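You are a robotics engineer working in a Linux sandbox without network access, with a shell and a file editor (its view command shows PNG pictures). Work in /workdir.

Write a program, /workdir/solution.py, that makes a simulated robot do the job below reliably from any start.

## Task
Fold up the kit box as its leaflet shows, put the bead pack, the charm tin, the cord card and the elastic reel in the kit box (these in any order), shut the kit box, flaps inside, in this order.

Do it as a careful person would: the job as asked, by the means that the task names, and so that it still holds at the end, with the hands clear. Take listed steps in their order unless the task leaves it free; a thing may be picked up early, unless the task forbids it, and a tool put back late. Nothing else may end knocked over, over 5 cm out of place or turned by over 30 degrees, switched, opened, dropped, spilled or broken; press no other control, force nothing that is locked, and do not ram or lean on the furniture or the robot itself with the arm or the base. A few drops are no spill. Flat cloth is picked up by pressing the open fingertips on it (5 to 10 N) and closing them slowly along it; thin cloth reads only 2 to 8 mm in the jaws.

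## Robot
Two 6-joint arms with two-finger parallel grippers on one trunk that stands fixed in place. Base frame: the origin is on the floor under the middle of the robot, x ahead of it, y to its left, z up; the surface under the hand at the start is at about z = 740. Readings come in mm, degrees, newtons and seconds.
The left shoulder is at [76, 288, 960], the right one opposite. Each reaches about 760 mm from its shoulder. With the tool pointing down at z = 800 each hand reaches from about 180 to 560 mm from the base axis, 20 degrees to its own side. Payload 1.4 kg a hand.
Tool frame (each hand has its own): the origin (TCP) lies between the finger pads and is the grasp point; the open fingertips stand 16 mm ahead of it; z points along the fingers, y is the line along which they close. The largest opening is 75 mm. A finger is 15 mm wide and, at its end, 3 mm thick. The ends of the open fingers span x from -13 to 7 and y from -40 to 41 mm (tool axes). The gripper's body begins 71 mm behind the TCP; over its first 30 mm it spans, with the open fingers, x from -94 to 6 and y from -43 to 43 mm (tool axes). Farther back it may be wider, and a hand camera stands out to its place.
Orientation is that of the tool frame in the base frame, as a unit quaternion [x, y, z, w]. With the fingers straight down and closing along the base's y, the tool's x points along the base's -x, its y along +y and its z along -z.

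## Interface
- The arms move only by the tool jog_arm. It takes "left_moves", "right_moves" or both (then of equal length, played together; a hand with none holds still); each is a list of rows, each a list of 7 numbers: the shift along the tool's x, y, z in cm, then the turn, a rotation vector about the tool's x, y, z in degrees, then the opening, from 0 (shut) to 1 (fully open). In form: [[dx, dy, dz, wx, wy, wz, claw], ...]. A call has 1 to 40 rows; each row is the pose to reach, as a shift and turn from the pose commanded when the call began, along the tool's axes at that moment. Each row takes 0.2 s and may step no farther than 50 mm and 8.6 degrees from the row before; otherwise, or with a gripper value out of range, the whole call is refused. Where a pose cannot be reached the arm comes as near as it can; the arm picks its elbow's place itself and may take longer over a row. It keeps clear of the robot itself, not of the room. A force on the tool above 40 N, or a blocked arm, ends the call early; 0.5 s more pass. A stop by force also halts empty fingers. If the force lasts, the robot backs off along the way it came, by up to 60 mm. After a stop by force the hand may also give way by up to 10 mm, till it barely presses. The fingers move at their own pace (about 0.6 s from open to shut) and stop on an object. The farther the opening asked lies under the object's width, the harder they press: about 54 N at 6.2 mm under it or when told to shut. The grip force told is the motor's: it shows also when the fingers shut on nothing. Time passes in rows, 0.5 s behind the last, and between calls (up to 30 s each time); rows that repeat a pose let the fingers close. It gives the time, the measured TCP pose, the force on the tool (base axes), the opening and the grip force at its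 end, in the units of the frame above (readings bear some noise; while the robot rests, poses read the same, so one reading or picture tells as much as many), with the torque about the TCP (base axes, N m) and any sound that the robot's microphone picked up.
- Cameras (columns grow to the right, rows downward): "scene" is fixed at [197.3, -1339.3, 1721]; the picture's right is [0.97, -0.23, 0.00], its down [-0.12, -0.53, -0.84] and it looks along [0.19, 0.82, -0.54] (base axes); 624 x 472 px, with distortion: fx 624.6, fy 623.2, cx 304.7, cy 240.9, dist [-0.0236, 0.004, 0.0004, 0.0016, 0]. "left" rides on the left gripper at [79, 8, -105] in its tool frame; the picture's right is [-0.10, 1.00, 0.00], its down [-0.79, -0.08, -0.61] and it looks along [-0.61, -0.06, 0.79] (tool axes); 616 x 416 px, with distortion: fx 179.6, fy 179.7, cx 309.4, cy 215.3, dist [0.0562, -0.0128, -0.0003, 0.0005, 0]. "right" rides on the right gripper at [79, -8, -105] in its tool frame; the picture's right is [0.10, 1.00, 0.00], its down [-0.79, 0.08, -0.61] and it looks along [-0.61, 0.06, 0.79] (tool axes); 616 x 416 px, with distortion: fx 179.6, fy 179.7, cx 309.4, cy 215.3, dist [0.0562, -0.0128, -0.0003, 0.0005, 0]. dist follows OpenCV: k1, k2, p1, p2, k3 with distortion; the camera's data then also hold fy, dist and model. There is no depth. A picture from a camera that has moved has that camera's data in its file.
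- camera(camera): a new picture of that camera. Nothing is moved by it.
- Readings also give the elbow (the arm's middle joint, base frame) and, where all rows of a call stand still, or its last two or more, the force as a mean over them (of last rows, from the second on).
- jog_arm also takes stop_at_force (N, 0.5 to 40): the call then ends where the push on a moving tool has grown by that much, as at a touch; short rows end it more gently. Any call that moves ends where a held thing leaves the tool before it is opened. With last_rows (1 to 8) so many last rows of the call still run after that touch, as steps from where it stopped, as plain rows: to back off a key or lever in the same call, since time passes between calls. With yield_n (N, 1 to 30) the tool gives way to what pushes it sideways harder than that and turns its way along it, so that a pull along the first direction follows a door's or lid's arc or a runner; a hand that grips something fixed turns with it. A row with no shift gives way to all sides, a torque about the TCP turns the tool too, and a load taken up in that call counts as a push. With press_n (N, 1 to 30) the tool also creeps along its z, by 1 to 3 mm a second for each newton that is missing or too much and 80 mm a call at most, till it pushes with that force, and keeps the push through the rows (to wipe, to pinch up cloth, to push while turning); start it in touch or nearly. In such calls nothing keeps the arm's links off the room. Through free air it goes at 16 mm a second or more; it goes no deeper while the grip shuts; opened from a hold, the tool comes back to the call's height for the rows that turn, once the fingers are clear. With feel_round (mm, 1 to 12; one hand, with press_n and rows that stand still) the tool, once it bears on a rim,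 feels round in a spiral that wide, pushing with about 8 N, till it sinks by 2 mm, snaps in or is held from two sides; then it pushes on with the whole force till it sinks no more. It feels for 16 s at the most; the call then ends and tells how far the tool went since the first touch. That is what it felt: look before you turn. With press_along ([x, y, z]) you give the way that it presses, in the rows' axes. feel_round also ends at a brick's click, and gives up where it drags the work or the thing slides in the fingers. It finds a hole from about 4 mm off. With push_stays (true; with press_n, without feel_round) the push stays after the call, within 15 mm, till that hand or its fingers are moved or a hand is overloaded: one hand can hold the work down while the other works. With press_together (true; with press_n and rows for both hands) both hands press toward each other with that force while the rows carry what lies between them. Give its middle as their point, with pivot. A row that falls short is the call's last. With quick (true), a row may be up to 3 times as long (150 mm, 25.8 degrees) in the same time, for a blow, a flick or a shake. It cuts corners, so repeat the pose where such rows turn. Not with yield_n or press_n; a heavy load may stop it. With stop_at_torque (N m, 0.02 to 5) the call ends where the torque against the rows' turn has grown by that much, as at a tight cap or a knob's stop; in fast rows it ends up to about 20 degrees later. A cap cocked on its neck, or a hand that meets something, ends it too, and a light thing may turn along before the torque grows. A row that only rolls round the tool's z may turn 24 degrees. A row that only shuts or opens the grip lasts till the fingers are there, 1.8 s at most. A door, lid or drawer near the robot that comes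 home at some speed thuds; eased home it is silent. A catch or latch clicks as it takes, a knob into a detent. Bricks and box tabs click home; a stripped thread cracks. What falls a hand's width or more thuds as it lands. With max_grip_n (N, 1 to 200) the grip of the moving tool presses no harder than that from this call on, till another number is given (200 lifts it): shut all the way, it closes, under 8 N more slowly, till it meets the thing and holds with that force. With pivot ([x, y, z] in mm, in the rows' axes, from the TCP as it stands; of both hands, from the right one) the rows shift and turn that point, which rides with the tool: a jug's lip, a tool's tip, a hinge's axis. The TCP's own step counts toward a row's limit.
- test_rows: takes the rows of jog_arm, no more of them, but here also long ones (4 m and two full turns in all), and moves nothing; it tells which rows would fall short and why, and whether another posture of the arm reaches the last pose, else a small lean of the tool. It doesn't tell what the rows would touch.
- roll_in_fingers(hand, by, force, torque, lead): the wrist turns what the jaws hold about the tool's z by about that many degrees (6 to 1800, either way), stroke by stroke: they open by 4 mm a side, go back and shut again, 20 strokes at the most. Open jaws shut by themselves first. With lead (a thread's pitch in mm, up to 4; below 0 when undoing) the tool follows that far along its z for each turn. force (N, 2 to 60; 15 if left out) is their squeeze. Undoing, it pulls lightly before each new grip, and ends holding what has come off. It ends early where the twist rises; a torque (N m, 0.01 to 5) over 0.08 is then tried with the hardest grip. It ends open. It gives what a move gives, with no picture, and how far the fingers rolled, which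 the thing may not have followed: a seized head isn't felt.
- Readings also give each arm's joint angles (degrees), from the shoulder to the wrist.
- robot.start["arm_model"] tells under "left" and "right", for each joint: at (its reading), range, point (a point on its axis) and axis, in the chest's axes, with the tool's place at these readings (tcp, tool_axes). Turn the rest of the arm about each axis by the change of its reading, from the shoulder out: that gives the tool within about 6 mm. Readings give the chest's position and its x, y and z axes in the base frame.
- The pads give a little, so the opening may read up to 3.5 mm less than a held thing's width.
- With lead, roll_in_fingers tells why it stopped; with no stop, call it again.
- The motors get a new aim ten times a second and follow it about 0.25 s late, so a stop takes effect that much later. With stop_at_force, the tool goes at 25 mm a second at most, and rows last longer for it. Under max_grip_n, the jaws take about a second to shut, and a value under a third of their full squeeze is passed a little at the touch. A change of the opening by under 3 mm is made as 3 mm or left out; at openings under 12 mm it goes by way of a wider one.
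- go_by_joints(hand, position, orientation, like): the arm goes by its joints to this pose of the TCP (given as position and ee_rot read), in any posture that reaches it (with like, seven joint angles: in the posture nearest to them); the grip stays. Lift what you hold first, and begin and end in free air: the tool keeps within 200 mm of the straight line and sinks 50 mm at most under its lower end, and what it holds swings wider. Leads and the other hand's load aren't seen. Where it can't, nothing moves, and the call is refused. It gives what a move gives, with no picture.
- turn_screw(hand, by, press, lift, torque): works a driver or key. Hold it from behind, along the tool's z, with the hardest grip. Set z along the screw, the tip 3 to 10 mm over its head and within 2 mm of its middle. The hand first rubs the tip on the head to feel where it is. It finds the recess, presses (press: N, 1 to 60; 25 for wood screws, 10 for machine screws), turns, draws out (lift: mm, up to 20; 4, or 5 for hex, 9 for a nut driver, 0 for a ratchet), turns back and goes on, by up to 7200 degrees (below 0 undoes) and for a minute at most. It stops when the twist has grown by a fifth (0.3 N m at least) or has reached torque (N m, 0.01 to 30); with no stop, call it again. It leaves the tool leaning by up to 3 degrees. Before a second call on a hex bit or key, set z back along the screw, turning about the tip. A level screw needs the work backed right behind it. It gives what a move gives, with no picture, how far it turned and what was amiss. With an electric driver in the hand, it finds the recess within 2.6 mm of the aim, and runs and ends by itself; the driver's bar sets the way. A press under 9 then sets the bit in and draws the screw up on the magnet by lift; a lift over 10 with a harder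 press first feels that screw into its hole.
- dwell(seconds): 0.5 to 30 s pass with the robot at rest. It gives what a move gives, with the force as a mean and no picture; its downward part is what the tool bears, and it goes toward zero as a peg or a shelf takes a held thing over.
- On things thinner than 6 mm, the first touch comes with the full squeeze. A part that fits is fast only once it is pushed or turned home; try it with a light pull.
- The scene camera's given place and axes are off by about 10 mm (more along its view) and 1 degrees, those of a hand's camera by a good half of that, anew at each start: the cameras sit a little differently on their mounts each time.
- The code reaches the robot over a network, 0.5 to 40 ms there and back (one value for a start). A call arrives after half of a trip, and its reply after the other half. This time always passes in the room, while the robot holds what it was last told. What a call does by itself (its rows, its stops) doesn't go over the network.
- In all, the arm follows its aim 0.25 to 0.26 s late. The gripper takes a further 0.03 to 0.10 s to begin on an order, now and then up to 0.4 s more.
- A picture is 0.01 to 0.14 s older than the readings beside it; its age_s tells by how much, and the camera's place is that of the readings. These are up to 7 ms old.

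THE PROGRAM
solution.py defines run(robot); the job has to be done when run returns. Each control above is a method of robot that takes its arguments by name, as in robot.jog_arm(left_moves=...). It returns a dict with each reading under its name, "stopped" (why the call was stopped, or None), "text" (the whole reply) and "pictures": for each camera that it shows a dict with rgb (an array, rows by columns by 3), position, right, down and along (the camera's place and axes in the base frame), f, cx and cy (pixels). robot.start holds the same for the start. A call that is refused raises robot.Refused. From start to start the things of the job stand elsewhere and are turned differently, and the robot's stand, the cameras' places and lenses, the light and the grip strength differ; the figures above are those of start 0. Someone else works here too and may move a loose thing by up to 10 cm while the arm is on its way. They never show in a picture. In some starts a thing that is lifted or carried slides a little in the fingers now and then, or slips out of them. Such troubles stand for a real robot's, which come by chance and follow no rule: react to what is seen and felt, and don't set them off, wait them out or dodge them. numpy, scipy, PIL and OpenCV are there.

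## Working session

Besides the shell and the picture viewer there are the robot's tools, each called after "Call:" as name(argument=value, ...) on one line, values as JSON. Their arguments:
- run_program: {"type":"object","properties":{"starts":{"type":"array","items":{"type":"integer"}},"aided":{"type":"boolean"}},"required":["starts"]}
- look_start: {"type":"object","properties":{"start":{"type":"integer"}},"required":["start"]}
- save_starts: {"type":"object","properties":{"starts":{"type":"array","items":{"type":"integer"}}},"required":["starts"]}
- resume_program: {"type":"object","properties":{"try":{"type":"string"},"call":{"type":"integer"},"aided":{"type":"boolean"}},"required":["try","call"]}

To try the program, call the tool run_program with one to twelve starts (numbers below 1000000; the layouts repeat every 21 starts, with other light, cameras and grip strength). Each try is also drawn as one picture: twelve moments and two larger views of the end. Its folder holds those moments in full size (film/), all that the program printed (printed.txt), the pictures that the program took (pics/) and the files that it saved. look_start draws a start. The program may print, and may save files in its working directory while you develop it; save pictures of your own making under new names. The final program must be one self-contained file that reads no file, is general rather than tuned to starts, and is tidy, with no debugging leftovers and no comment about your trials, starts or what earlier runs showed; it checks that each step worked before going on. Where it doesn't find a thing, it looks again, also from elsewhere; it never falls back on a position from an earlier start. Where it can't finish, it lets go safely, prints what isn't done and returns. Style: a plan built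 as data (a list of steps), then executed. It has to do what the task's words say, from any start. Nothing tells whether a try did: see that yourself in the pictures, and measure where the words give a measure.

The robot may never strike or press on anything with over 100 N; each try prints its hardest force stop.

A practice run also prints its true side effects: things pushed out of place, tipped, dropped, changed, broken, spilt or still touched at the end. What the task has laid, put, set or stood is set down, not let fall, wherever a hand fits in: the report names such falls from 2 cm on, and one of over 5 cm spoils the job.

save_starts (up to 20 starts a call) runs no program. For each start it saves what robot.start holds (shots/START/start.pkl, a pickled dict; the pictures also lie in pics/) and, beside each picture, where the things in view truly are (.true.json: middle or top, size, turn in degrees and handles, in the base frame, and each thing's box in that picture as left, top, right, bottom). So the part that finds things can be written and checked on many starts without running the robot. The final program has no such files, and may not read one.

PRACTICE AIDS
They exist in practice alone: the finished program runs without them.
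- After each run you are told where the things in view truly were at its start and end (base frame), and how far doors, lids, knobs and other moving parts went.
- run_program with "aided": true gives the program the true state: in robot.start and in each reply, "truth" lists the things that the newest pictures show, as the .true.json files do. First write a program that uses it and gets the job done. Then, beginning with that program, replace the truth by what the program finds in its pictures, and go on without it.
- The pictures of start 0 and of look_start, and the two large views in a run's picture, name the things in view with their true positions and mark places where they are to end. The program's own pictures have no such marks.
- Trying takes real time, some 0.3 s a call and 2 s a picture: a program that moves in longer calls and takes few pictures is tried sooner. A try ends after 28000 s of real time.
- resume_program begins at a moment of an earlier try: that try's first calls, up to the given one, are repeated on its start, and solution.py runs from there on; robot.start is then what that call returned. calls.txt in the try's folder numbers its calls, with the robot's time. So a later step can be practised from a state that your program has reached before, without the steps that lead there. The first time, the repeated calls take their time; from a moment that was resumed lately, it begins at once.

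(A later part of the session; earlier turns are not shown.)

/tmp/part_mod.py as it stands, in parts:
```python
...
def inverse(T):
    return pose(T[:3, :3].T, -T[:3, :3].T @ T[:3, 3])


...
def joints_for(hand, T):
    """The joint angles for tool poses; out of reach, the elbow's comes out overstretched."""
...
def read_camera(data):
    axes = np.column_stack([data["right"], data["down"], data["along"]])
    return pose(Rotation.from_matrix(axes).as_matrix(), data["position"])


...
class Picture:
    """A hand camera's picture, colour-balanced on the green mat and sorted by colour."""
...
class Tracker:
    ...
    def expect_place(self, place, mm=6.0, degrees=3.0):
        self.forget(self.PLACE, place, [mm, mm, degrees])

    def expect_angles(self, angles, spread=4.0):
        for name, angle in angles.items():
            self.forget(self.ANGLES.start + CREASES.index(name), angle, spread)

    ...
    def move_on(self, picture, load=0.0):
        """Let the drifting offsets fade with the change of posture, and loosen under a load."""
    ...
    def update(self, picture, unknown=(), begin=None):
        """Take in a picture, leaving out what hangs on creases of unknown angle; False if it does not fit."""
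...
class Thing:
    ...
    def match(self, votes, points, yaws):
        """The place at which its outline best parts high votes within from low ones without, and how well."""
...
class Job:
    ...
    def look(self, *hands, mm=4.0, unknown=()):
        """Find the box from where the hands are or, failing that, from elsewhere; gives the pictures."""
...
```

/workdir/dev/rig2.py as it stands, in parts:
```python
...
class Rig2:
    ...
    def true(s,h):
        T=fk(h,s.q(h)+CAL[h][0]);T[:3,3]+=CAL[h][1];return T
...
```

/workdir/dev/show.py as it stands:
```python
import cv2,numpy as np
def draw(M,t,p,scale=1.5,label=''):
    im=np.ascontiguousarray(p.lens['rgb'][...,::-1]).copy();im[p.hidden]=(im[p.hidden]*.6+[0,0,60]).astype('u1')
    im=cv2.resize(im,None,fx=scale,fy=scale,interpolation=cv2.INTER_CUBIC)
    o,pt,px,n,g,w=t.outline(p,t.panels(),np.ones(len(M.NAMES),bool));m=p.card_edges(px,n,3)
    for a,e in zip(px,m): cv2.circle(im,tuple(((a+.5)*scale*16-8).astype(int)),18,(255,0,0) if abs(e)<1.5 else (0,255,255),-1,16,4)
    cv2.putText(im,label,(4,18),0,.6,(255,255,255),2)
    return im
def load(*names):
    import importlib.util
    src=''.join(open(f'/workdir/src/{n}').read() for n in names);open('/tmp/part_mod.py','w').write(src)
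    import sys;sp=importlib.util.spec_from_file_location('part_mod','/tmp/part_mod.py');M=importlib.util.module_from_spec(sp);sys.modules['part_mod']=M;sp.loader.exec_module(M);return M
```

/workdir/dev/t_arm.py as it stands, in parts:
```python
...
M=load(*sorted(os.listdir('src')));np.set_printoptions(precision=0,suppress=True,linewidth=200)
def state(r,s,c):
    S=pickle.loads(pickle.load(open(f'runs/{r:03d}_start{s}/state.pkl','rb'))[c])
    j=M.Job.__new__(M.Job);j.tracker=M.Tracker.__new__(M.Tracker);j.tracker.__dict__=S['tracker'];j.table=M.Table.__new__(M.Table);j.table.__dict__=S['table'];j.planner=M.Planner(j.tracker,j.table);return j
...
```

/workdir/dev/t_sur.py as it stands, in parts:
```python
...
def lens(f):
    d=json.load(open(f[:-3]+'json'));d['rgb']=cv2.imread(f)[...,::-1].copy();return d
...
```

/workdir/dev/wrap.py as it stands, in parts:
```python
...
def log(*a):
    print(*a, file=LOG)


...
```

```bash
cd /workdir && cat src/c_*.py; cat dev/wrap.py
```

```text
# ---------------------------------------------------------------- pictures

MAT_TINT = np.array([-0.25, -0.08])     # log(red / green), log(blue / green)


def read_tool(reply, hand):
    return pose(Rotation.from_quat(reply[f"{hand}_ee_rot"]).as_matrix(), reply[f"{hand}_position"])


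def read_camera(data):
    axes = np.column_stack([data["right"], data["down"], data["along"]])
    return pose(Rotation.from_matrix(axes).as_matrix(), data["position"])


def disc(size):
    return cv2.getStructuringElement(cv2.MORPH_ELLIPSE, (size, size))


def opened(mask, size):
    return cv2.morphologyEx(mask.astype("u1"), cv2.MORPH_OPEN, disc(size)) > 0


def grown(mask, size):
    return cv2.dilate(mask.astype("u1"), disc(size)) > 0


def tint(rgb):
    logs = np.log(rgb + 4.0)
    return logs[..., 0] - logs[..., 1], logs[..., 2] - logs[..., 1]


class Picture:
    """A hand camera's picture, colour-balanced on the green mat and sorted by colour."""

    def __init__(self, hand, lens, q, gap):
        self.hand, self.lens, self.q, self.gap = hand, lens, q, gap
        rgb = cv2.GaussianBlur(np.asarray(self.lens["rgb"], "f4"), (0, 0), 0.6)
        red, blue = tint(rgb)
        greenish = (red < -0.15) & (blue < 0.02) & (blue > -0.25) & (rgb[..., 1] > 60)
        if greenish.mean() > 0.02:
            gain = np.exp(MAT_TINT - [np.median(red[greenish]), np.median(blue[greenish])])
            rgb *= np.array([gain[0], 1.0, gain[1]], "f4")
        self.rgb = rgb
        self.magenta = rgb[..., 0] + rgb[..., 2] - 2 * rgb[..., 1]
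        red, blue = tint(cv2.GaussianBlur(rgb, (0, 0), 0.8))
        self.red, self.blue = red, blue
        dark = rgb.max(-1) < 0.33 * np.percentile(rgb[..., 1], 80)
        self.pink = (red > 0.11) & (red + blue > 0.15) & (blue > -0.05) & (blue < red + 0.06) & ~dark
        self.mat = (red < -0.13) & (red + blue < -0.19) & (blue > -0.22) & (blue > red) & ~dark
        grey = ~self.pink & ~self.mat & (abs(red) < 0.16) & (abs(blue - red) < 0.16) | dark
        core = opened(grey, 11)
        self.hidden = grown(core | opened(grey, 5) & grown(core, 25), 5)

    def project(self, camera, points):
        """Pixels of points seen from a camera pose; NaN outside the lens's field."""
        local = (points - camera[:3, 3]) @ camera[:3, :3]
        depth = np.where(local[..., 2] > 5, local[..., 2], np.nan)
        x, y = local[..., 0] / depth, local[..., 1] / depth
        r2 = x * x + y * y
        k1, k2, p1, p2, k3 = self.lens["dist"]
        scale = np.where(r2 < 4.2, 1 + r2 * (k1 + r2 * (k2 + r2 * k3)), np.nan)
        u = x * scale + 2 * p1 * x * y + p2 * (r2 + 2 * x * x)
        v = y * scale + p1 * (r2 + 2 * y * y) + 2 * p2 * x * y
        return np.stack([self.lens["f"] * u + self.lens["cx"], self.lens["fy"] * v + self.lens["cy"]], -1)

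    def slopes(self, camera, points):
        """Pixels of points, and how they change per mm along x, y and z."""
        pixels = self.project(camera, points)
        return pixels, 10 * (self.project(camera, points[:, None] + 0.1 * np.eye(3)) - pixels[:, None])

    @staticmethod
    def sample(layer, pixels, outside=0.0, order=0):
        where = np.nan_to_num(pixels, nan=-9.0)
        return ndimage.map_coordinates(layer, [where[..., 1], where[..., 0]], order=order, cval=outside)

    def card_edges(self, pixels, normals, radius):
        """How far along each normal the pink card ends, within a radius; NaN where it does not."""
        offsets = np.arange(-radius - 3, radius + 3.01, 0.5)
        line = pixels[:, None] + normals[:, None] * offsets[:, None]
        level = self.sample(self.magenta, line, np.nan, order=1)
        pink, hidden = self.sample(self.pink, line), self.sample(self.hidden, line, 1)
        drop = np.nan_to_num(level[:, 5:-7] - level[:, 7:-5])
        inside, beyond = level[:, 2:-10], np.minimum(level[:, 8:-4], level[:, 10:-2])
        valid = pink[:, 1:-11] & ~hidden[:, 6:-6] & ~hidden[:, 10:-2] & (beyond < 0.5 * inside)
        valid &= (drop >= np.roll(drop, 1, 1)) & (drop >= np.roll(drop, -1, 1)) & (drop > 5)
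        valid[:, [0, -1]] = False
        offsets = offsets[6:-6]
        best = np.where(valid, np.minimum(drop, 14) * np.exp(-(offsets / radius) ** 2), 0).argmax(1)
        row, best = np.arange(len(best)), np.clip(best, 1, len(offsets) - 2)
        before, peak, after = (drop[row, best + k] for k in (-1, 0, 1))
        fine = np.clip(0.5 * (before - after) / (before - 2 * peak + after - 1e-6), -1, 1)
        return np.where(valid[row, best], offsets[best] + 0.5 * fine, np.nan)

    def fingertip(self, near, way):
        """The pixel of a dark fingertip that points along `way`, on a lighter ground, or None."""
        frame = np.array([[-way[1], way[0]], way])
        offsets = grid(np.arange(-26, 26, 0.5), np.arange(-30, 26, 0.5)).reshape(104, 112, 2)
        patch = self.sample(self.rgb[..., :2].max(-1), near + offsets @ frame, order=1)
        dark, light = np.percentile(patch[30:74, :16], 20), np.percentile(patch[:, -30:], 15)
        parts = ndimage.label(patch < (dark + light) / 2)[0]
        roots = parts[30:74, 4][parts[30:74, 4] > 0]
        if light < 1.4 * dark or not len(roots):
            return None
        finger = offsets[parts == np.bincount(roots).argmax()]
        end = finger[:, 1].max()
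        point = finger[finger[:, 1] > end - 2]
        if end > 22 or np.ptp(point[:, 0]) > 7:
            return None
        return near + np.array([point[:, 0].mean(), end]) @ frame


# ---------------------------------------------------------------- where things are

class Tracker:
    """A Kalman filter over the arms' errors, the box's place and its creases' angles.

    An arm truly stands at its readings plus fixed joint offsets plus offsets that
    drift with its posture, on a shifted shoulder; its camera sits off its mount.
    """
    OFFSET = {"left": slice(0, 6), "right": slice(21, 27)}
    DRIFT = {"left": slice(6, 12), "right": slice(27, 33)}
    BASE = {"left": slice(12, 15), "right": slice(33, 36)}
    MOUNT = {"left": slice(15, 21), "right": slice(36, 42)}
    PLACE, TILT, ANGLES = slice(42, 45), slice(45, 48), slice(48, 48 + len(CREASES))
    DRIFT_SPREAD = np.array([0.12, 0.15, 0.2, 0.3, 0.3, 0.3])

    def __init__(self, start):
        self.mounts = {h: inverse(read_tool(start, h)) @ read_camera(start["pictures"][h]) for h in HANDS}
        self.posture = {h: joints_for(h, read_tool(start, h)) for h in HANDS}
        arm = [1.5, 1.5, 2, 3, 2, 2, *self.DRIFT_SPREAD, 12, 12, 6, 7, 7, 7, 1.2, 1.2, 1.2]
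        self.x = np.zeros(self.ANGLES.stop)
        self.P = np.diag(np.square(2 * arm + [300, 300, 90] + [0.05] * 3 + [0.3] * len(CREASES)))

    @property
    def place(self):
        return self.x[self.PLACE].copy()

    @property
    def angles(self):
        return dict(zip(CREASES, self.x[self.ANGLES]))

    def forget(self, part, value, spread):
        index = np.arange(len(self.x))[part]
        self.x[index], self.P[index], self.P[:, index] = value, 0.0, 0.0
        self.P[index, index] = np.square(spread)

    def expect_place(self, place, mm=6.0, degrees=3.0):
        self.forget(self.PLACE, place, [mm, mm, degrees])

    def expect_angles(self, angles, spread=4.0):
        for name, angle in angles.items():
            self.forget(self.ANGLES.start + CREASES.index(name), angle, spread)

    def tool(self, hand, q):
        """The tool's true pose at these joint readings."""
        x = self.x
        return shift(*x[self.BASE[hand]]) @ tool_at(hand, q + x[self.OFFSET[hand]] + x[self.DRIFT[hand]])

    def joints(self, hand, T):
        """The joint readings at which the tool truly has these poses."""
        x = self.x
        return joints_for(hand, shift(*-x[self.BASE[hand]]) @ T) - x[self.OFFSET[hand]] - x[self.DRIFT[hand]]

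    def mount(self, hand):
        offset, angles = np.split(self.x[self.MOUNT[hand]], 2)
        return self.mounts[hand] @ pose(turn(unit(angles), norm(angles)), offset)

    def camera(self, picture):
        return self.tool(picture.hand, picture.q) @ self.mount(picture.hand)

    def own_gripper(self, picture):
        """The pixels that the gripper under the camera covers."""
        half = picture.gap / 2
        finger = [(x, half + y, z) for x, y, z in ((8, -2, 18), (8, 5, 18), (-8, -2, 18), (-8, 5, 18),
                                                   (8, -2, -71), (8, 26, -71), (-94, -2, -71), (-94, 26, -71))]
        mask = np.zeros(picture.mat.shape, "u1")
        for corners in (finger, np.array(finger) * (1, -1, 1), grid((-96, 12), (-46, 46), (-62, -101))):
            pixels = picture.project(self.mount(picture.hand), np.array(corners, float))
            cv2.fillConvexPoly(mask, cv2.convexHull(pixels[np.isfinite(pixels[:, 0])].astype("i4")), 1)
        return mask > 0

    def box(self):
        lift, nod, roll = self.x[self.TILT]
        return on_table(self.place) @ pose(turn(X, nod) @ turn(Y, roll), lift * Z)

    def panels(self, angles=None):
        return self.box() @ np.array(list(fold({**self.angles, **(angles or {})}).values()))

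    def outline(self, picture, places, chosen):
        """The rim points of chosen panels at which the picture should show the pink ending."""
        camera = self.camera(picture)
        eye, keep = camera[:3, 3], chosen[RIM_OWNER]
        owners, cut = RIM_OWNER[keep], RIM_CUT[keep]
        points = carried(places, owners, RIM_POINT[keep])
        outward = np.einsum("nij,nj->ni", places[owners, :3, :3], RIM_NORMAL[keep])
        facing = places[owners, :3, 2]
        facing = facing * np.sign(((eye - points) * facing).sum(1))[:, None]
        points = points + HALF_CARD * facing
        pixels, slopes = picture.slopes(camera, points)
        along = np.einsum("ni,nij->nj", np.cross(outward, facing), slopes)
        normals = unit(along[:, ::-1] * (1, -1))
        gradient = np.einsum("nij,nj->ni", slopes, normals)
        sense = np.sign((gradient * outward).sum(1))[:, None]
        normals, gradient = normals * sense, gradient * sense
        aside = 2.5 * gradient / np.square(gradient).sum(1)[:, None]
        rays = np.nan_to_num(points - eye + np.array([0 * aside, -aside, aside, 5 * outward]))
        at, inner, outer, beside = first_card(places, eye, rays.reshape(-1, 3)).reshape(4, -1)
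        stripe = cut & (-2 * HALF_CARD * (gradient * facing).sum(1) > 1.3)
        slit = abs(beside - 1) < 0.03
        seen = (at > 0.985) & np.isfinite(inner) & (np.isinf(outer) | stripe) & ~slit
        seen &= ((gradient * outward).sum(1) > 0.2) & ~picture.sample(picture.hidden, pixels, 1)
        weights = np.minimum(norm(along), 1.0)
        return [a[seen] for a in (owners, points, pixels, normals, gradient, weights)]

    def sensitivity(self, picture, points, gradient, owners=None):
        """How each measurement along a gradient changes with each state."""
        hand, x = picture.hand, self.x
        J = np.zeros((len(points), len(x)))

        def turning(centres, axes):
            return np.radians(np.cross(points, gradient) @ axes.T - gradient @ np.cross(axes, centres).T)

        camera = self.camera(picture)
        J[:, self.MOUNT[hand]] = -np.hstack([gradient @ camera[:3, :3], turning(camera[:3, 3], camera[:3, :3].T)])
        if owners is not None:
            *_, centres, axes = arm_chain(hand, picture.q + x[self.OFFSET[hand]] + x[self.DRIFT[hand]])
            J[:, self.OFFSET[hand]] = J[:, self.DRIFT[hand]] = -turning(centres + x[self.BASE[hand]], axes)
            J[:, self.BASE[hand]] = -gradient
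            box, places = self.box(), self.panels()[1:]
            nod, roll, yaw = turning(box[:3, 3], box[:3, :3].T).T
            J[:, self.PLACE] = np.column_stack([gradient[:, :2], yaw])
            J[:, self.TILT] = np.column_stack([gradient[:, 2], nod, roll])
            hinges = np.array([apply(T, PANELS[name].hinge) for name, T in zip(CREASES, places)])
            axes = np.array([T[:3, :3] @ PANELS[name].axis for name, T in zip(CREASES, places)])
            J[:, self.ANGLES] = turning(hinges, axes) * MOVED_BY[owners]
        return J

    def correct(self, prior, J, misses, weights):
        """One Gauss-Newton step from the present state; gives the covariance after it."""
        known = np.linalg.inv(self.P)
        P = np.linalg.inv(known + J.T @ (J * weights[:, None]))
        self.x = self.x + P @ (J.T @ (weights * misses) + known @ (prior - self.x))
        return P

    def use_fingertips(self, picture):
        """Correct the camera's mount by where the open fingers' points show."""
        hand = picture.hand
        local = APEX + np.outer([-1, 1], Y) * (picture.gap / 2 + 1.7)
        tool = self.tool(hand, picture.q)
        points = apply(tool, local)
        pixels, slopes = picture.slopes(self.camera(picture), points)
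        found = [picture.fingertip(at, unit(tool[:3, 2] @ slope)) for at, slope in zip(pixels, slopes)]
        if any(pixel is None for pixel in found):
            return False
        J = self.sensitivity(picture, np.repeat(points, 2, 0), slopes.transpose(0, 2, 1).reshape(4, 3))
        misses = (np.array(found) - pixels).ravel()
        if misses @ np.linalg.solve(J @ self.P @ J.T + np.eye(4), misses) > 20:
            return False
        self.P = self.correct(self.x, J, misses, np.full(4, 1.0))
        return True

    def move_on(self, picture, load=0.0):
        """Let the drifting offsets fade with the change of posture, and loosen under a load."""
        hand = picture.hand
        keep = np.exp(-norm(picture.q - self.posture[hand]) / 60 - 0.02)
        self.posture[hand], part = picture.q, self.DRIFT[hand]
        self.x[part] *= keep
        self.P[part] *= keep
        self.P[:, part] *= keep
        self.P[part, part] += np.diag(self.DRIFT_SPREAD ** 2 * (1 - keep ** 2 + (load / 4) ** 2))

    def fit(self, picture, chosen, prior, radii):
        """Fit the chosen panels' outline; gives the covariance, and how much of the outline was met."""
        P, met, expected = self.P, 0.0, 0.0
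        for radius in radii:
            owners, points, pixels, normals, gradient, weights = self.outline(picture, self.panels(), chosen)
            misses = picture.card_edges(pixels, normals, radius)
            found = np.isfinite(misses)
            met, expected = weights[abs(misses) < 1.5].sum(), weights.sum()
            if found.sum() < 12:
                break
            J = self.sensitivity(picture, points[found], gradient[found], owners[found])
            begin, left = self.x, misses[found]
            for scale in np.array([0.6, 0.3, 0.15]) * radius:
                scale = max(scale, 0.7)
                trust = weights[found] / (1 + (left / scale) ** 2) ** 2 / (2.0 * scale) ** 2
                self.x = begin
                P = self.correct(prior, J, misses[found], trust)
                left = misses[found] - J @ (self.x - begin)
        return P, met, expected

    def agreement(self, picture, angles, chosen):
        """How well the picture bears out the chosen panels at these angles."""
        places = self.panels(angles)
        _, _, pixels, normals, _, weights = self.outline(picture, places, chosen)
        misses = np.nan_to_num(picture.card_edges(pixels, normals, 4), nan=9.0)
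        keep = chosen[FACE_OWNER]
        faces = picture.project(self.camera(picture), carried(places, FACE_OWNER[keep], FACE_POINT[keep]))
        return weights @ (1.5 * np.exp(-(misses / 2.5) ** 2) - 0.5) - 2.0 * picture.sample(picture.mat, faces).sum()

    def scan(self, pictures, ranges):
        """Try all angles in these ranges on the pictures and take the best; gives its agreement."""
        chosen = MOVED_BY[:, [CREASES.index(name) for name in ranges]].any(1)
        trials = [dict(zip(ranges, values)) for values in itertools.product(*ranges.values())]
        scores = [sum(self.agreement(picture, trial, chosen) for picture in pictures) for trial in trials]
        self.expect_angles(trials[int(np.argmax(scores))], 3.0)
        return max(scores)

    def overlap(self, picture, places):
        """How well the box covers the picture's pink at each of these places."""
        panels = np.array(list(fold(self.angles).values()))
        inside = carried(panels, FACE_OWNER, FACE_POINT)[::6]
        around = carried(panels, RIM_OWNER, RIM_POINT + 10 * RIM_NORMAL)[RIM_CUT][::4]
        eye = apply(inverse(self.box()), self.camera(picture)[:3, 3])
        around = around[np.isinf(first_card(panels, eye, around - eye))]
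        votes = np.where(picture.pink, 1.0, np.where(picture.hidden, 0.0, -1.0)).astype("f4")
        votes, scores = cv2.GaussianBlur(votes, (0, 0), 2), []
        points = np.vstack([inside, around])
        weights = np.r_[np.ones(len(inside)), np.full(len(around), -0.6)]
        for some in np.array_split(places, len(places) // 2000 + 1):
            frames = on_table(some)
            world = points @ frames[:, :3, :3].transpose(0, 2, 1) + frames[:, None, :3, 3]
            scores.append(picture.sample(votes, picture.project(self.camera(picture), world)) @ weights)
        return np.concatenate(scores)

    def candidates(self, pictures, mm, degrees):
        """Places round the believed one at which the box could lie, the likeliest first."""
        def scored(centre, span, step, arc, notch):
            across = np.arange(-span, span + 1, step)
            places = centre + grid(across, across, np.arange(-arc, arc + 1, notch))
            return places[np.argsort(-sum(self.overlap(picture, places) for picture in pictures))]

        places = scored(self.place, mm, 16, degrees, 8)
        for _ in range(4):
            if len(places):
                yield scored(places[0], 16, 4, 8, 2)[0]
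                places = places[(abs(wrap(places[:, 2] - places[0, 2])) > 30) | (norm(places - places[0]) > 60)]

    def update(self, picture, unknown=(), begin=None):
        """Take in a picture, leaving out what hangs on creases of unknown angle; False if it does not fit."""
        chosen = ~MOVED_BY[:, [CREASES.index(name) for name in unknown]].any(1)
        prior = self.x.copy()
        if begin is not None:
            self.x[self.PLACE] = begin
        P, met, expected = self.fit(picture, chosen, prior, (20, 12, 7, 4, 3, 3))
        self.last_fit = met, expected
        if met < max(20, 0.55 * expected):
            self.x = prior
            return False
        self.P = P
        return True




# ================================================================ development wrapper
import pickle, sys, time, traceback
np.set_printoptions(precision=0, suppress=True, linewidth=200)
LOG = open("log.txt", "w", buffering=1)
SHORT = {"left side": "LS", "right side": "RS", "left front ear": "lfe", "right front ear": "rfe", "left back ear": "lbe",
         "right back ear": "rbe", "front wall": "fw", "wall top": "wt", "inner wall": "iw", "back wall": "bw", "lid": "lid",
         "lid flap": "flap", "flap": "flap", "left lid wing": "lw", "right lid wing": "rw", "left wing": "lw", "right wing": "rw"}


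def log(*a):
    print(*a, file=LOG)


def vec(v):
    return ",".join(f"{x:.0f}" for x in np.asarray(v, float) + 0.0).replace("-0,", "0,")


class Spy:
    def __init__(s, robot):
        s.robot, s.start, s.Refused, s.n, s.job = robot, robot.start, robot.Refused, 0, None
        s.things, s.ang, s.shown, s.ref, s.clock = {}, {}, {}, None, 0
        s.see(robot.start)

    def see(s, r):
        for t in r.get("truth", []):
            s.things[t["name"]] = t
            if "now" in t and t["name"][8:] in SHORT:
                s.ang[SHORT[t["name"][8:]]] = t["now"]

    def truebox(s):
        t = s.things.get("kit box")
        return t and pose(turn(Z, t["yaw"]), t["centre"])

    def __getattr__(s, name):
        def call(**k):
            r = getattr(s.robot, name)(**k)
            s.n += 1
            s.see(r)
            s.clock = r.get("clock", s.clock)
            if name != "camera":
                s.note(name, k, r)
            return r
        return call

    def note(s, name, k, r):
        a = s.job.arms
        st = [f for f in traceback.extract_stack() if f.name not in ("call", "note", "send", "run", "go", "braced", "attempt", "spied", "<lambda>")]
        who = "/".join(f.name[:9] + (str(f.lineno) if f.name == "perform" else "") for f in st[-2:])
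        old, a.reply = a.reply, r
        txt = ""
        for h in HANDS:
            if h + "_moves" in k or norm(a.arm[h].push) > 0:
                e = a.tip(h) - tip_of(a.aim(h))
                txt += f" {h[0].upper()}({vec(a.tip(h))})e({vec(e)})" + (f"F({vec(a.push(h))})" if norm(a.arm[h].push) > 0.1 else "") + (f"g{a.gap(h):.0f}" if a.gap(h) > 1 else "") + (f"G{r[h + '_grasp_force']:.0f}" if a.gap(h) > 1 and r[h + "_grasp_force"] > 1 else "")
                if norm(np.array(r[h + "_wrist_force"])) > 32: txt += f"W{norm(np.array(r[h + '_wrist_force'])):.0f}"
        d = hands_apart(a.pose("left"), a.pose("right"))
        a.reply = old
        if d < 8:
            txt += f" CLOSE{d:.0f}"
        for n, v in s.ang.items():
            if abs(v - s.shown.get(n, 0)) > 1.5:
                txt += f" {n}={v:.0f}"
                s.shown[n] = v
        B = s.truebox()
        if B is not None and s.ref is not None:
            D = inverse(a.frame) @ s.ref @ B
            dy = bearing(*D[:2, 0])
            if norm(D[:3, 3]) > 2.5 or abs(dy) > 1.5 or s.things["kit box"].get("tilt", 0) > 1:
                txt += f" box({vec(D[:3, 3])};{dy:.0f};t{s.things['kit box'].get('tilt', 0):.0f})"
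        extra = [l for l in r["text"].split("\n") if l and not l.startswith(("left_", "right_", "chest", "clock", "left joints", "right joints", "stops so far"))]
        log(f"{s.n} {who.replace('spied_att/', '').replace('perform', 'p')}{txt}", *(["!!", " ".join(extra).replace("out of reach, approached as far as the arm can","OOR")[:260]] if extra else []))


def plain(job, spy, index):
    arms = {k: v for k, v in job.arms.__dict__.items() if k not in ("robot", "tracker", "arm", "reply")}
    return pickle.dumps(dict(tracker=job.tracker.__dict__, table=job.table.__dict__, arms=arms, arm={h: a.__dict__ for h, a in job.arms.arm.items()},
                             reply={k: v for k, v in job.arms.reply.items() if k not in ("pictures", "arm_model")},
                             job={k: v for k, v in job.__dict__.items() if k not in ("tracker", "arms", "table", "planner")},
                             spy={k: v for k, v in spy.__dict__.items() if k not in ("robot", "start", "Refused", "job")}, index=index))


def restored(spy, state):
    S = pickle.loads(state)
    def make(cls, d):
        o = cls.__new__(cls); o.__dict__.update(d); return o
    job = make(Job, S["job"])
    job.tracker, job.table = make(Tracker, S["tracker"]), make(Table, S["table"])
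    job.arms = make(Arms, {**S["arms"], "robot": spy, "tracker": job.tracker, "reply": S["reply"], "arm": {h: make(Arm, d) for h, d in S["arm"].items()}})
    job.planner = Planner(job.tracker, job.table)
    spy.__dict__.update(S["spy"])
    return job, S["index"]


def after(cls, name, then):
    inner = getattr(cls, name)
    def spied(self, *a, **k):
        r = inner(self, *a, **k)
        then(self, r, *a, **k)
        return r
    setattr(cls, name, spied)


real_run = run


def run(robot):
    spy, states, t0 = Spy(robot), {}, time.time()

    def snap(job, step):
        states[spy.n] = plain(job, spy, PLAN.index(step))
        pickle.dump(states, open("state.pkl", "wb"))

    def looked(job, ok, pictures, *a, **k):
        t, B, txt = job.tracker, spy.truebox(), ""
        if ok and B is not None:
            if spy.ref is not None:
                D = inverse(job.arms.frame) @ spy.ref @ B
                txt = f"off({vec(D[:3, 3])};{bearing(*D[:2, 0]):.1f})"
            spy.ref = job.arms.frame @ inverse(B)
        log(f"   look@{spy.n} {'ok' if ok else 'BAD'} n{len(pictures)} fit{vec(t.last_fit)} place({vec(t.place)}) {txt}")

    def measured(job, angles, *scans):
        log("   measured", " ".join(f"{SHORT[n]}={v:.0f}" + (f"({spy.ang[SHORT[n]]:.0f})" if SHORT[n] in spy.ang else "") for n, v in angles.items() if abs(v) > 3 or abs(spy.ang.get(SHORT[n], 0)) > 3))

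    def scanned(t, r, pictures, ranges):
        log("   scanned", " ".join(f"{SHORT[n]}={t.angles[n]:.0f}({spy.ang.get(SHORT[n], -99):.0f})" for n in ranges))

    after(Tracker, "scan", scanned)

    def ready(job, team, steps):
        log(f"   team@{spy.n}", [(p.hand[0], [a if isinstance(a, str) else np.round(a).astype(int).tolist() for a in p.stroke.args]) for p in team], f"margin {job.planner.choose([team])[1]:.0f}")
        snap(job, steps[0])

    def spotted(job, place, name, *a, **k):
        t = spy.things.get(name)
        log(f"   spot {name}", vec(job.table.goods[name]) if place else None, f"true {vec([*apply(spy.ref, t['centre'])[:2], t['yaw'] + bearing(*spy.ref[:2, 0])])}" if t and spy.ref is not None else "")

    after(Job, "take_in", looked); after(Job, "make_ready", ready); after(Job, "spot", spotted)
    after(Planner, "leg", lambda p, r, grips, path: log("   slide", vec(r[1][0]), "->", vec(r[1][-1]), "of", vec(path[-1]), [q.stroke.args for q in r[0]]))
    inner_attempt, inner_init, inner_failed = attempt, Job.__init__, Failed.__init__

    def spied_attempt(job, steps):
        log(f"== {PLAN.index(steps[0])} {steps[0].title} @{spy.n} {spy.clock:.0f}s real {time.time() - t0:.0f}s")
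        snap(job, steps[0])
        if PLAN.index(steps[0]) >= STOP:
            raise KeyboardInterrupt
        return inner_attempt(job, steps)

    def init(job, robot):
        spy.job = job
        if STATE:
            other, index = restored(spy, STATE)
            job.__dict__.update(other.__dict__)
            job.survey = lambda: None
            global SKIP
            SKIP = index
        else:
            inner_init(job, robot)

    def failed(e, *a):
        inner_failed(e, *a)
        log("   FAILED", *a)

    Job.__init__, Failed.__init__ = init, failed
    globals()["attempt"] = lambda job, steps: PLAN.index(steps[0]) < SKIP or (job.__dict__.pop("survey", 0), spied_attempt(job, steps))
    globals()["print"] = lambda *a, file=None, _p=__builtins__["print"] if isinstance(__builtins__, dict) else __builtins__.print: _p(*a, file=file) if file else _p(str(a[0])[:110])
    try:
        real_run(spy)
    except KeyboardInterrupt:
        pass
    except Exception:
        log(traceback.format_exc())
        print(traceback.format_exc()[-400:])
    log(f"== end @{spy.n} {spy.clock:.0f}s real {time.time() - t0:.0f}s", spy.ang)


SKIP = 0
```

```bash
cd /workdir && cat dev/w.sh dev/t_arm.py; ls runs | tail -12; ls runs/072_start1; bash dev/w.sh 72 1 80 140 200
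```

```text
#!/bin/bash
# w.sh RUN START FROM TO: log between two calls, holder left out
sed -n "/^${3:-[0-9]*} /,/^${4:-zzz} /p" $(printf "/workdir/runs/%03d_start%s/log.txt" $1 $2) | sed -E 's/ [LR]\([^)]*\)e\([^)]*\)F\([^)]*\)g2G[456].//; s/-0([,)])/0\1/g; s/ p[0-9]+\// /; s/ roll\/follow/ f/' | cut -c1-${5:-140}
import sys;sys.path.insert(0,'dev')
from show import *
import os,pickle
M=load(*sorted(os.listdir('src')));np.set_printoptions(precision=0,suppress=True,linewidth=200)
def state(r,s,c):
    S=pickle.loads(pickle.load(open(f'runs/{r:03d}_start{s}/state.pkl','rb'))[c])
    j=M.Job.__new__(M.Job);j.tracker=M.Tracker.__new__(M.Tracker);j.tracker.__dict__=S['tracker'];j.table=M.Table.__new__(M.Table);j.table.__dict__=S['table'];j.planner=M.Planner(j.tracker,j.table);return j
if __name__=='__main__':
    j=state(69,3,207);F=M.on_table(j.tracker.place)
    L=F@M.pressing((-35,0),180,32,10,1,45);R=F@M.shift(z=78)@M.on_front_ear('right',10,10,-5)
    for h,T in (('left',L),('right',R)):
        q=j.tracker.joints(h,T);c=M.arm_chain(h,q)[2];print(h,q,c[1:5],M.apply(T,M.BALLS[h][9,:3]))
    print(M.hands_apart(L,R))
    for s,c,a in ((5,104,(0,32,32,-1)),(7,106,(0,32,32,-1))):
        j=state(69,s,c);F=M.on_table(j.tracker.place);T=F@M.pressing((35,0),*a);q=j.tracker.joints('right',T);print(q,M.give('right',q,-10*M.Z),M.strain('right',q,-12*M.Z))
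070_start0
071_start6
072_start1
072_start10
072_start12
072_start14
072_start3
072_start4
072_start5
072_start6
072_start7
072_start8
calls.txt
film
film.png
log.txt
pics
printed.txt
solution.py
state.pkl
80 p1635 L(106,-25,87)e(-1,0,-1)g75 box(-3,1,0;-1;t0)
   look@82 ok n2 fit28,30 place(413,53,-122) off(1,-1,0;-0.7)
   scanned RS=33(30)
83 stroke L(99,-24,11)e(-1,1,0)g75
84 stroke L(98,-27,3)e(-2,-2,1)F(0,0,-2)g75
85 stroke L(100,-26,5)e(0,-1,2)F(0,0,-21)g75
86 stroke/grip L(95,-28,4)e(-3,-3,1)F(-3,0,-21)g64G7 RS=42
87 stroke/grip L(93,-28,4)e(-5,-3,1)F(-3,0,-21)g59G5 RS=50
88 stroke/grip L(93,-28,4)e(-5,-3,1)F(-3,0,-21)g59G4
89 stroke/grip L(89,-26,11)e(-4,-1,1)F(-3,0,-21)g50 RS=75
90 stroke/grip L(82,-28,13)e(-3,-3,-1)F(-3,0,-21)g39 RS=101
91 stroke L(77,-27,10)e(8,-2,4)F(-3,0,-21)g17G6 rfe=-9 RS=139 rbe=-9
92 stroke/wait L(77,-27,10)e(7,-2,3)F(-3,0,-21)g16G5 rfe=-13 rbe=-13
93 stroke L(79,-28,10)e(9,-3,4)F(0,0,-8)g16G2 rfe=-4 RS=136 rbe=-4
94 stroke L(100,-27,23)e(4,-2,3)F(0,0,-4)g74 rfe=-1 RS=84 rbe=-1 box(-5,2,-1;0;t0)
95 p1635 L(106,-25,89)e(-1,0,1)g75 box(-5,2,0;0;t0)
   look@97 ok n2 fit47,47 place(415,56,-123) off(-1,1,0;0.3)
   scanned RS=105(84)
== 2 fold in the left back ear @97 143s real 394s
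   slide 415,56,-123 -> 385,41,-93 of 385,41,-93 [('left', 270, 10, 10)]
98 approach/rise L(109,-27,96)e(-2,-2,-3)g75
99 approach/travel L(-94,10,97)e(3,0,-2)g48 R(333,139,151)e(0,1,2)g75
   look@100 BAD n1 fit42,98 place(415,56,-123) 
   look@100 BAD n1 fit40,113 place(415,56,-123) 
   look@100 BAD n1 fit20,112 place(415,56,-123) 
   look@100 BAD n1 fit38,114 place(415,56,-123) 
   look@100 BAD n1 fit36,114 place(415,56,-123) 
101 view/rise L(-93,11,98)e(0,0,-1)g48
102 view/travel L(-126,-124,157)e(2,-1,-3)g75 R(219,76,156)e(-1,1,-4)g75
   look@104 ok n2 fit174,202 place(417,59,-123) off(3,0,0;-0.0)
   FAILED the box is not where it was
105 let_go L(-123,-123,158)e(0,1,0)g75 R(223,77,153)e(-1,0,-3)g75
106 let_go/get_in_st
107 let_go/get_in_st
   look@109 ok n2 fit133,166 place(418,57,-123) off(-1,-1,0;-0.0)
   scanned LS=79(82) lbe=8(-1)
   slide 418,57,-123 -> 388,42,-93 of 388,42,-93 [('left', 270, 10, 10)]
110 approach/travel L(-97,13,98)e(-1,3,-1)g48 R(335,136,149)e(-2,-1,-1)g75
   look@111 BAD n1 fit43,99 place(418,57,-123) 
   look@111 BAD n1 fit41,122 place(418,57,-123) 
   look@111 BAD n1 fit17,105 place(418,57,-123) 
   look@111 BAD n1 fit39,122 place(418,57,-123) 
   look@111 BAD n1 fit39,128 place(418,57,-123) 
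112 view/rise L(-98,17,98)e(-1,4,-1)g48
113 view/travel L(-125,-123,161)e(0,1,1)g75 R(221,76,160)e(-2,2,0)g75
   look@115 ok n2 fit169,201 place(418,58,-122) off(1,0,0;-0.1)
   FAILED the box is not where it was
116 let_go L(-125,-122,162)e(0,0,0)g75 R(221,77,160)e(-1,1,0)g75
117 let_go/get_in_st
118 let_go/get_in_st
   look@120 ok n2 fit135,165 place(418,57,-122) off(-1,-1,0;-0.0)
   scanned LS=79(82) lbe=0(-1)
   slide 418,57,-122 -> 388,42,-92 of 388,42,-92 [('left', 270, 10, 10)]
121 approach/travel L(-96,6,96)e(0,-4,-2)g48 R(334,133,148)e(-3,-2,-1)g75
   look@122 BAD n1 fit40,96 place(418,57,-122) 
   look@122 BAD n1 fit41,117 place(418,57,-122) 
   look@122 BAD n1 fit21,106 place(418,57,-122) 
   look@122 BAD n1 fit43,120 place(418,57,-122) 
   look@122 BAD n1 fit41,117 place(418,57,-122) 
123 view/rise L(-96,3,94)e(0,-3,-5)g48
124 view/travel L(-123,-127,160)e(2,-2,0)g75 R(221,72,160)e(-1,-1,0)g75
   look@126 ok n2 fit165,201 place(417,58,-122) off(0,2,0;-0.1)
   FAILED the box is not where it was
127 let_go L(-122,-128,159)e(1,-2,0)g75 R(221,72,159)e(-1,-1,-1)g75
128 let_go/get_in_st
129 let_go/get_in_st
   look@131 ok n2 fit133,164 place(418,57,-122) off(0,-1,0;-0.0)
   scanned LS=79(82) lbe=16(-1)
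   slide 418,57,-122 -> 388,42,-92 of 388,42,-92 [('left', 270, 10, 10)]
132 approach/travel L(-96,11,100)e(1,1,1)g48 R(337,135,148)e(0,0,-1)g75
   look@133 BAD n1 fit42,101 place(418,57,-122) 
   look@133 BAD n1 fit43,127 place(418,57,-122) 
   look@133 BAD n1 fit16,114 place(418,57,-122) 
   look@133 BAD n1 fit42,127 place(418,57,-122) 
   look@133 BAD n1 fit42,127 place(418,57,-122) 
134 view/travel L(-126,-129,161)e(-1,-4,1)g75 R(224,72,161)e(1,-1,1)g75
   look@136 ok n2 fit168,200 place(417,58,-122) off(0,1,0;0.0)
   FAILED the box is not where it was
   FAILED 4 tries did not do it
137 <module>/let_go L(-125,-133,162)e(1,-5,1)g75 R(224,73,161)e(0,0,0)g75
138 let_go/get_in_st
139 let_go/get_in_st
== end @139 201s real 535s {'wt': 0.0, 'fw': 0.0, 'iw': 0.0, 'rfe': -1.0, 'RS': 83.6, 'lfe': -1.2, 'LS': 82.5, 'bw': -0.0, 'rbe': -1.0, 'rw': 0.0, 'lbe': -1.2, 'lid': 0.0, 'lw': 0.0}
```

```bash
cd /workdir && cat dev/show.py dev/pic.py; ls runs/072_start1/pics | tail -50 | tr '\n' ' '; sed -n 94,101p runs/072_start1/calls.txt | cut -c1-100
```

```text
import cv2,numpy as np
def draw(M,t,p,scale=1.5,label=''):
    im=np.ascontiguousarray(p.lens['rgb'][...,::-1]).copy();im[p.hidden]=(im[p.hidden]*.6+[0,0,60]).astype('u1')
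    im=cv2.resize(im,None,fx=scale,fy=scale,interpolation=cv2.INTER_CUBIC)
    o,pt,px,n,g,w=t.outline(p,t.panels(),np.ones(len(M.NAMES),bool));m=p.card_edges(px,n,3)
    for a,e in zip(px,m): cv2.circle(im,tuple(((a+.5)*scale*16-8).astype(int)),18,(255,0,0) if abs(e)<1.5 else (0,255,255),-1,16,4)
    cv2.putText(im,label,(4,18),0,.6,(255,255,255),2)
    return im
def load(*names):
    import importlib.util
    src=''.join(open(f'/workdir/src/{n}').read() for n in names);open('/tmp/part_mod.py','w').write(src)
    import sys;sp=importlib.util.spec_from_file_location('part_mod','/tmp/part_mod.py');M=importlib.util.module_from_spec(sp);sys.modules['part_mod']=M;sp.loader.exec_module(M);return M
"pic.py out files...: tile pictures (optionally crop x0,y0,x1,y1 and scale) into v/out.png"
import sys,cv2,numpy as np
a=sys.argv[2:];crop=None;sc=1;cols=2
while '=' in a[0]:
    k,v=a.pop(0).split('=')
    if k=='c': crop=list(map(int,v.split(',')))
    if k=='s': sc=float(v)
    if k=='n': cols=int(v)
I=[cv2.imread(f) for f in a]
if crop: I=[i[crop[1]:crop[3],crop[0]:crop[2]] for i in I]
I=[cv2.resize(i,None,fx=sc,fy=sc,interpolation=cv2.INTER_CUBIC if sc>1 else cv2.INTER_AREA) for i in I];h,w=I[0].shape[:2];I=[cv2.resize(i,(w,h)) for i in I]
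while len(I)%cols: I.append(I[0]*0)
cv2.imwrite(f'/workdir/v/{sys.argv[1]}.png',np.vstack([np.hstack(I[i:i+cols]) for i in range(0,len(I),cols)]))
069_left.json 069_left.png 082_left.json 082_left.png 083_right.json 083_right.png 097_left.json 097_left.png 098_right.json 098_right.png 115_left.json 115_left.png 116_right.json 116_right.png 120_left.json 120_left.png 123_left.json 123_left.png 124_right.json 124_right.png 129_left.json 129_left.png 130_right.json 130_right.png 133_left.json 133_left.png 136_left.json 136_left.png 137_right.json 137_right.png 141_left.json 141_left.png 142_right.json 142_right.png 145_left.json 145_left.png 148_left.json 148_left.png 149_right.json 149_right.png 153_left.json 153_left.png 154_right.json 154_right.png 157_left.json 157_left.png 159_left.json 159_left.png 160_right.json 160_right.png 94 140.8 s jog_arm
95 142.9 s jog_arm
96 142.9 s camera
97 143.0 s camera
98 149.9 s jog_arm
99 151.8 s jog_arm
100 151.8 s camera
101 152.9 s jog_arm
```

```bash
cd /workdir && cat src/b_*.py; grep -h scanned runs/072_start*/log.txt | python3 -c "
import sys,re,collections
d=collections.defaultdict(list)
for l in sys.stdin:
    for n,a,b in re.findall(r'(\w+)=(-?\d+)\((-?\d+)\)',l):
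        if int(b)>-90: d[n].append((int(b),int(a)-int(b)))
for n,v in d.items(): print(n,len(v),[x for x in v if abs(x[1])>7])
"
```

```text
# ---------------------------------------------------------------- the box's card

HALF_CARD = 1.5


@dataclass
class Panel:
    """A convex piece of the flat blank; it folds up about a crease through `hinge`."""
    parent: str
    hinge: tuple
    outward: tuple
    corners: np.ndarray

    def __post_init__(self):
        self.hinge = np.array([*self.hinge, HALF_CARD], float)
        self.outward = np.array([*self.outward, 0], float)
        self.axis = np.cross(self.outward, Z)
        self.corners = np.array(self.corners, float)
        self.width = ((self.corners - self.hinge[:2]) @ self.outward[:2]).max()
        edges = np.roll(self.corners, -1, 0) - self.corners
        self.normals = unit(edges[:, ::-1] * (1, -1))
        self.bounds = (self.normals * self.corners).sum(1)

    def covers(self, points):
        return (points[..., :2] @ self.normals.T <= self.bounds).all(-1)


def make_panels():
    def both(half):
        return half + [(-x, y) for x, y in half[::-1]]

    panels = {
        "floor": Panel(None, (0, 0), (0, 1), both([(96.5, -64), (96.5, 64)])),
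        "front wall": Panel("floor", (0, -64), (0, -1), both([(96.5, -107), (96.5, -64)])),
        "wall top": Panel("front wall", (0, -107), (0, -1), both([(93.5, -114), (93.5, -107)])),
        "inner wall": Panel("wall top", (0, -114), (0, -1), both([(90.9, -154.8), (93.5, -114)])),
        "back wall": Panel("floor", (0, 64), (0, 1), both([(96, 64), (96, 107)])),
        "lid": Panel("back wall", (0, 107), (0, 1), both([(92, 107), (92, 225)])),
        "flap": Panel("lid", (0, 225), (0, 1), both([(86.9, 225), (74.5, 260)])),
    }
    side = [(96.5, -61), (139.6, -61), (139.6, 61), (96.5, 61)]
    front_ear = [(99, -116.3), (127.8, -116.3), (137.8, -96.2), (137.8, -61), (99, -61)]
    back_ear = [(99, 61), (137.4, 61), (137.4, 93.7), (127, 113.8), (99, 113.8)]
    wing = [(92, 114), (99.2, 116.6), (113.4, 129.9), (126.1, 152.9), (126.1, 206.2), (92, 218.7)]
    for hand, s in SIGN.items():
        for name, parent, (x, y), outward, corners in (
                ("side", "floor", (96.5, 0), (s, 0), side),
                ("front ear", f"{hand} side", (118, -61), (0, -1), front_ear),
                ("back ear", f"{hand} side", (118, 61), (0, 1), back_ear),
                ("wing", "lid", (92, 180), (s, 0), wing)):
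            mirrored = (np.array(corners) * (s, 1))[::int(s)]
            panels[f"{hand} {name}"] = Panel(parent, (s * x, y), outward, mirrored)
    return panels


PANELS = make_panels()
NAMES = list(PANELS)
CREASES = NAMES[1:]


def lineage(name):
    """A panel and those that it hangs on."""
    return [name] + lineage(PANELS[name].parent) if name else []


MOVED_BY = np.array([[crease in lineage(name) for crease in CREASES] for name in NAMES])


def fold(angles):
    """Each panel's place in the box frame, as a motion from where it lies in the flat blank."""
    places = {"floor": np.eye(4)}
    for name in CREASES:
        panel = PANELS[name]
        places[name] = places[panel.parent] @ about(panel.hinge, panel.axis, angles.get(name, 0.0))
    return places


def rim_samples(spacing=4.0):
    """Points round the panels: their panel, place, outward normal and whether the card is cut there."""
    owners, points, normals = [], [], []
    for index, panel in enumerate(PANELS.values()):
        for a, b, normal in zip(panel.corners, np.roll(panel.corners, -1, 0), panel.normals):
            for along in np.arange(3.0, norm(b - a) - 2.5, spacing):
                point = a + along * unit(b - a)
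                if not (point[1] < -150 and 32 < abs(point[0]) < 74):       # the tabs
                    owners.append(index)
                    points.append([*point, HALF_CARD])
                    normals.append([*normal, 0.0])
    owners, points, normals = np.array(owners), np.array(points), np.array(normals)
    creased = np.any([panel.covers(points + 0.5 * normals) for panel in PANELS.values()], axis=0)
    return owners, points + HALF_CARD * normals * creased[:, None], normals, ~creased


def face_samples(spacing=12.0):
    """Points within the panels, with their panel."""
    points = grid(np.arange(-132, 133, spacing), np.arange(-150, 256, spacing), [HALF_CARD])
    owners = np.full(len(points), -1)
    for index, panel in enumerate(PANELS.values()):
        owners[(points[:, :2] @ panel.normals.T <= panel.bounds - 3).all(1)] = index
    return owners[owners >= 0], points[owners >= 0]


RIM_OWNER, RIM_POINT, RIM_NORMAL, RIM_CUT = rim_samples()
FACE_OWNER, FACE_POINT = face_samples()


def carried(places, owners, points):
    """Points of the flat blank, moved with their panels."""
    return np.einsum("nij,nj->ni", places[owners, :3, :3], points) + places[owners, :3, 3]


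def first_card(places, eye, rays):
    """How many times its length each ray from the eye goes till it meets the card."""
    nearest = np.full(len(rays), np.inf)
    for panel, place in zip(PANELS.values(), places):
        start, way = apply(inverse(place), eye), rays @ place[:3, :3]
        face = HALF_CARD + np.sign(start[2] - HALF_CARD) * HALF_CARD
        far = (face - start[2]) / np.where(abs(way[:, 2]) < 1e-9, 1e-9, way[:, 2])
        hit = (far > 0) & (far < nearest) & panel.covers(start + far[:, None] * way)
        nearest[hit] = far[hit]
    return nearest


LS 67 [(82, 14), (83, 10), (83, 12)]
RS 68 [(84, 21), (30, -21), (34, -34), (34, -10), (42, -15), (46, -13), (86, 19), (79, -8), (82, 11)]
lbe 17 [(-1, 9), (-1, 17), (-1, 9), (88, -8), (86, -70), (88, -8)]
lfe 17 [(-8, 8), (-8, 8), (-8, 8), (-8, 8), (85, -69), (85, -77), (93, -93), (93, -93)]
rbe 10 []
rfe 19 [(85, -77), (85, -13), (91, -75), (91, -83), (86, -70), (86, -86), (91, -83), (91, -83), (95, -87), (95, -87)]
fw 1 []
wt 1 []
iw 1 [(61, 37)]
flap 20 [(23, -11), (41, -8)]
lw 22 []
rw 28 [(99, -15), (101, -17), (101, -17), (101, -17), (101, -17), (101, -17), (101, -17), (101, -17), (101, -17), (101, -17), (101, -17), (101, -17)]
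bw 14 [(27, 8)]
lid 14 [(95, -11), (21, -11)]
```

```bash
cd /workdir && cat > dev/ds.py <<'E'
"scan cases from run logs: tracker, pictures, ranges' names, true angles"
import sys,re,os,json,pickle,glob;sys.path.insert(0,'dev')
from t_arm import *
SH={"LS":"left side","RS":"right side","lfe":"left front ear","rfe":"right front ear","lbe":"left back ear","rbe":"right back ear","fw":"front wall","wt":"wall top","iw":"inner wall","bw":"back wall","lid":"lid","flap":"flap","lw":"left wing","rw":"right wing"}
def picmap(d):
    calls=[int(l.split()[0]) for l in open(d+'/calls.txt') if l.split()[-1]=='camera']
    files=sorted([f for f in glob.glob(d+'/pics/*.png') if not os.path.basename(f).startswith('000')],key=lambda f:int(os.path.basename(f).split('_')[0]))
    return dict(zip(calls,files)) if len(calls)==len(files) else dict(zip(calls[::-1],files[::-1]))
def picture(t,f,gap=0):
    hand=f.split('_')[-1][:-4];lens=json.load(open(f[:-4]+'.json'));lens['rgb']=cv2.imread(f)[...,::-1].copy()
    for k in ('position','right','down','along'): lens[k]=np.array(lens[k],float)
    return M.Picture(hand,lens,M.joints_for(hand,M.read_camera(lens)@M.inverse(t.mounts[hand])),gap)
def cases(r,s):
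    d=f'runs/{r:03d}_start{s}';P=picmap(d);S=pickle.load(open(d+'/state.pkl','rb'));true={};out=[];look=None
    for l in open(d+'/log.txt'):
        if l[0].isdigit():
            true.update({SH[n]:float(v) for n,v in re.findall(r' (\w+)=(-?\d+)',l) if n in SH})
        m=re.match(r'   look@(\d+) ok n(\d+) .*place\(([-\d,]+)\)',l)
        if m: look=int(m[1]),int(m[2]),list(map(float,m[3].split(',')))
        if l.startswith('   scanned') and look:
            got={SH[n]:(float(a),float(b)) for n,a,b in re.findall(r'(\w+)=(-?\d+)\((-?\d+)\)',l)}
            true.update({n:b for n,(a,b) in got.items() if b>-90})
            c=min(S,key=lambda c:abs(c-look[0]+0.5));b=max([k for k in S if k<look[0]] or [c])
            out.append(dict(r=r,s=s,call=look[0],files=[P[k] for k in range(look[0]-look[1]+1,look[0]+1)],place=look[2],got=got,true=dict(true),snap=c,before=b))
    return out
def setup(c):
    j=state(c['r'],c['s'],c['snap']);t=j.tracker;t.expect_angles({n:c['true'].get(n,0) for n in M.CREASES},2.0)
    pics=[picture(t,f) for f in c['files']];t.expect_place(c['place'],4,2)
    for p in pics: t.move_on(p);t.update(p,list(c['got']))
    return t,pics
if __name__=='__main__':
    C=[c for r in (69,72) for d in glob.glob(f'runs/{r:03d}_start*') for c in cases(r,int(d.split('start')[1]))]
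    pickle.dump(C,open('dev/cases.pkl','wb'));print(len(C))
    for i,c in enumerate(C):
        if any(abs(a-b)>9 and b>-90 for a,b in c['got'].values()): print(i,c['r'],c['s'],c['call'],{n:v for n,v in c['got'].items()})
E
python3 dev/ds.py
```

```text
Traceback (most recent call last):
  File "/workdir/dev/ds.py", line 32, in <module>
    C=[c for r in (69,72) for d in glob.glob(f'runs/{r:03d}_start*') for c in cases(r,int(d.split('start')[1]))]
                                                                              ~~~~~^^^^^^^^^^^^^^^^^^^^^^^^^^^^
  File "/workdir/dev/ds.py", line 14, in cases
    d=f'runs/{r:03d}_start{s}';P=picmap(d);S=pickle.load(open(d+'/state.pkl','rb'));true={};out=[];look=None
                                                         ~~~~^^^^^^^^^^^^^^^^^^^^^
FileNotFoundError: [Errno 2] No such file or directory: 'runs/069_start4/state.pkl'
```

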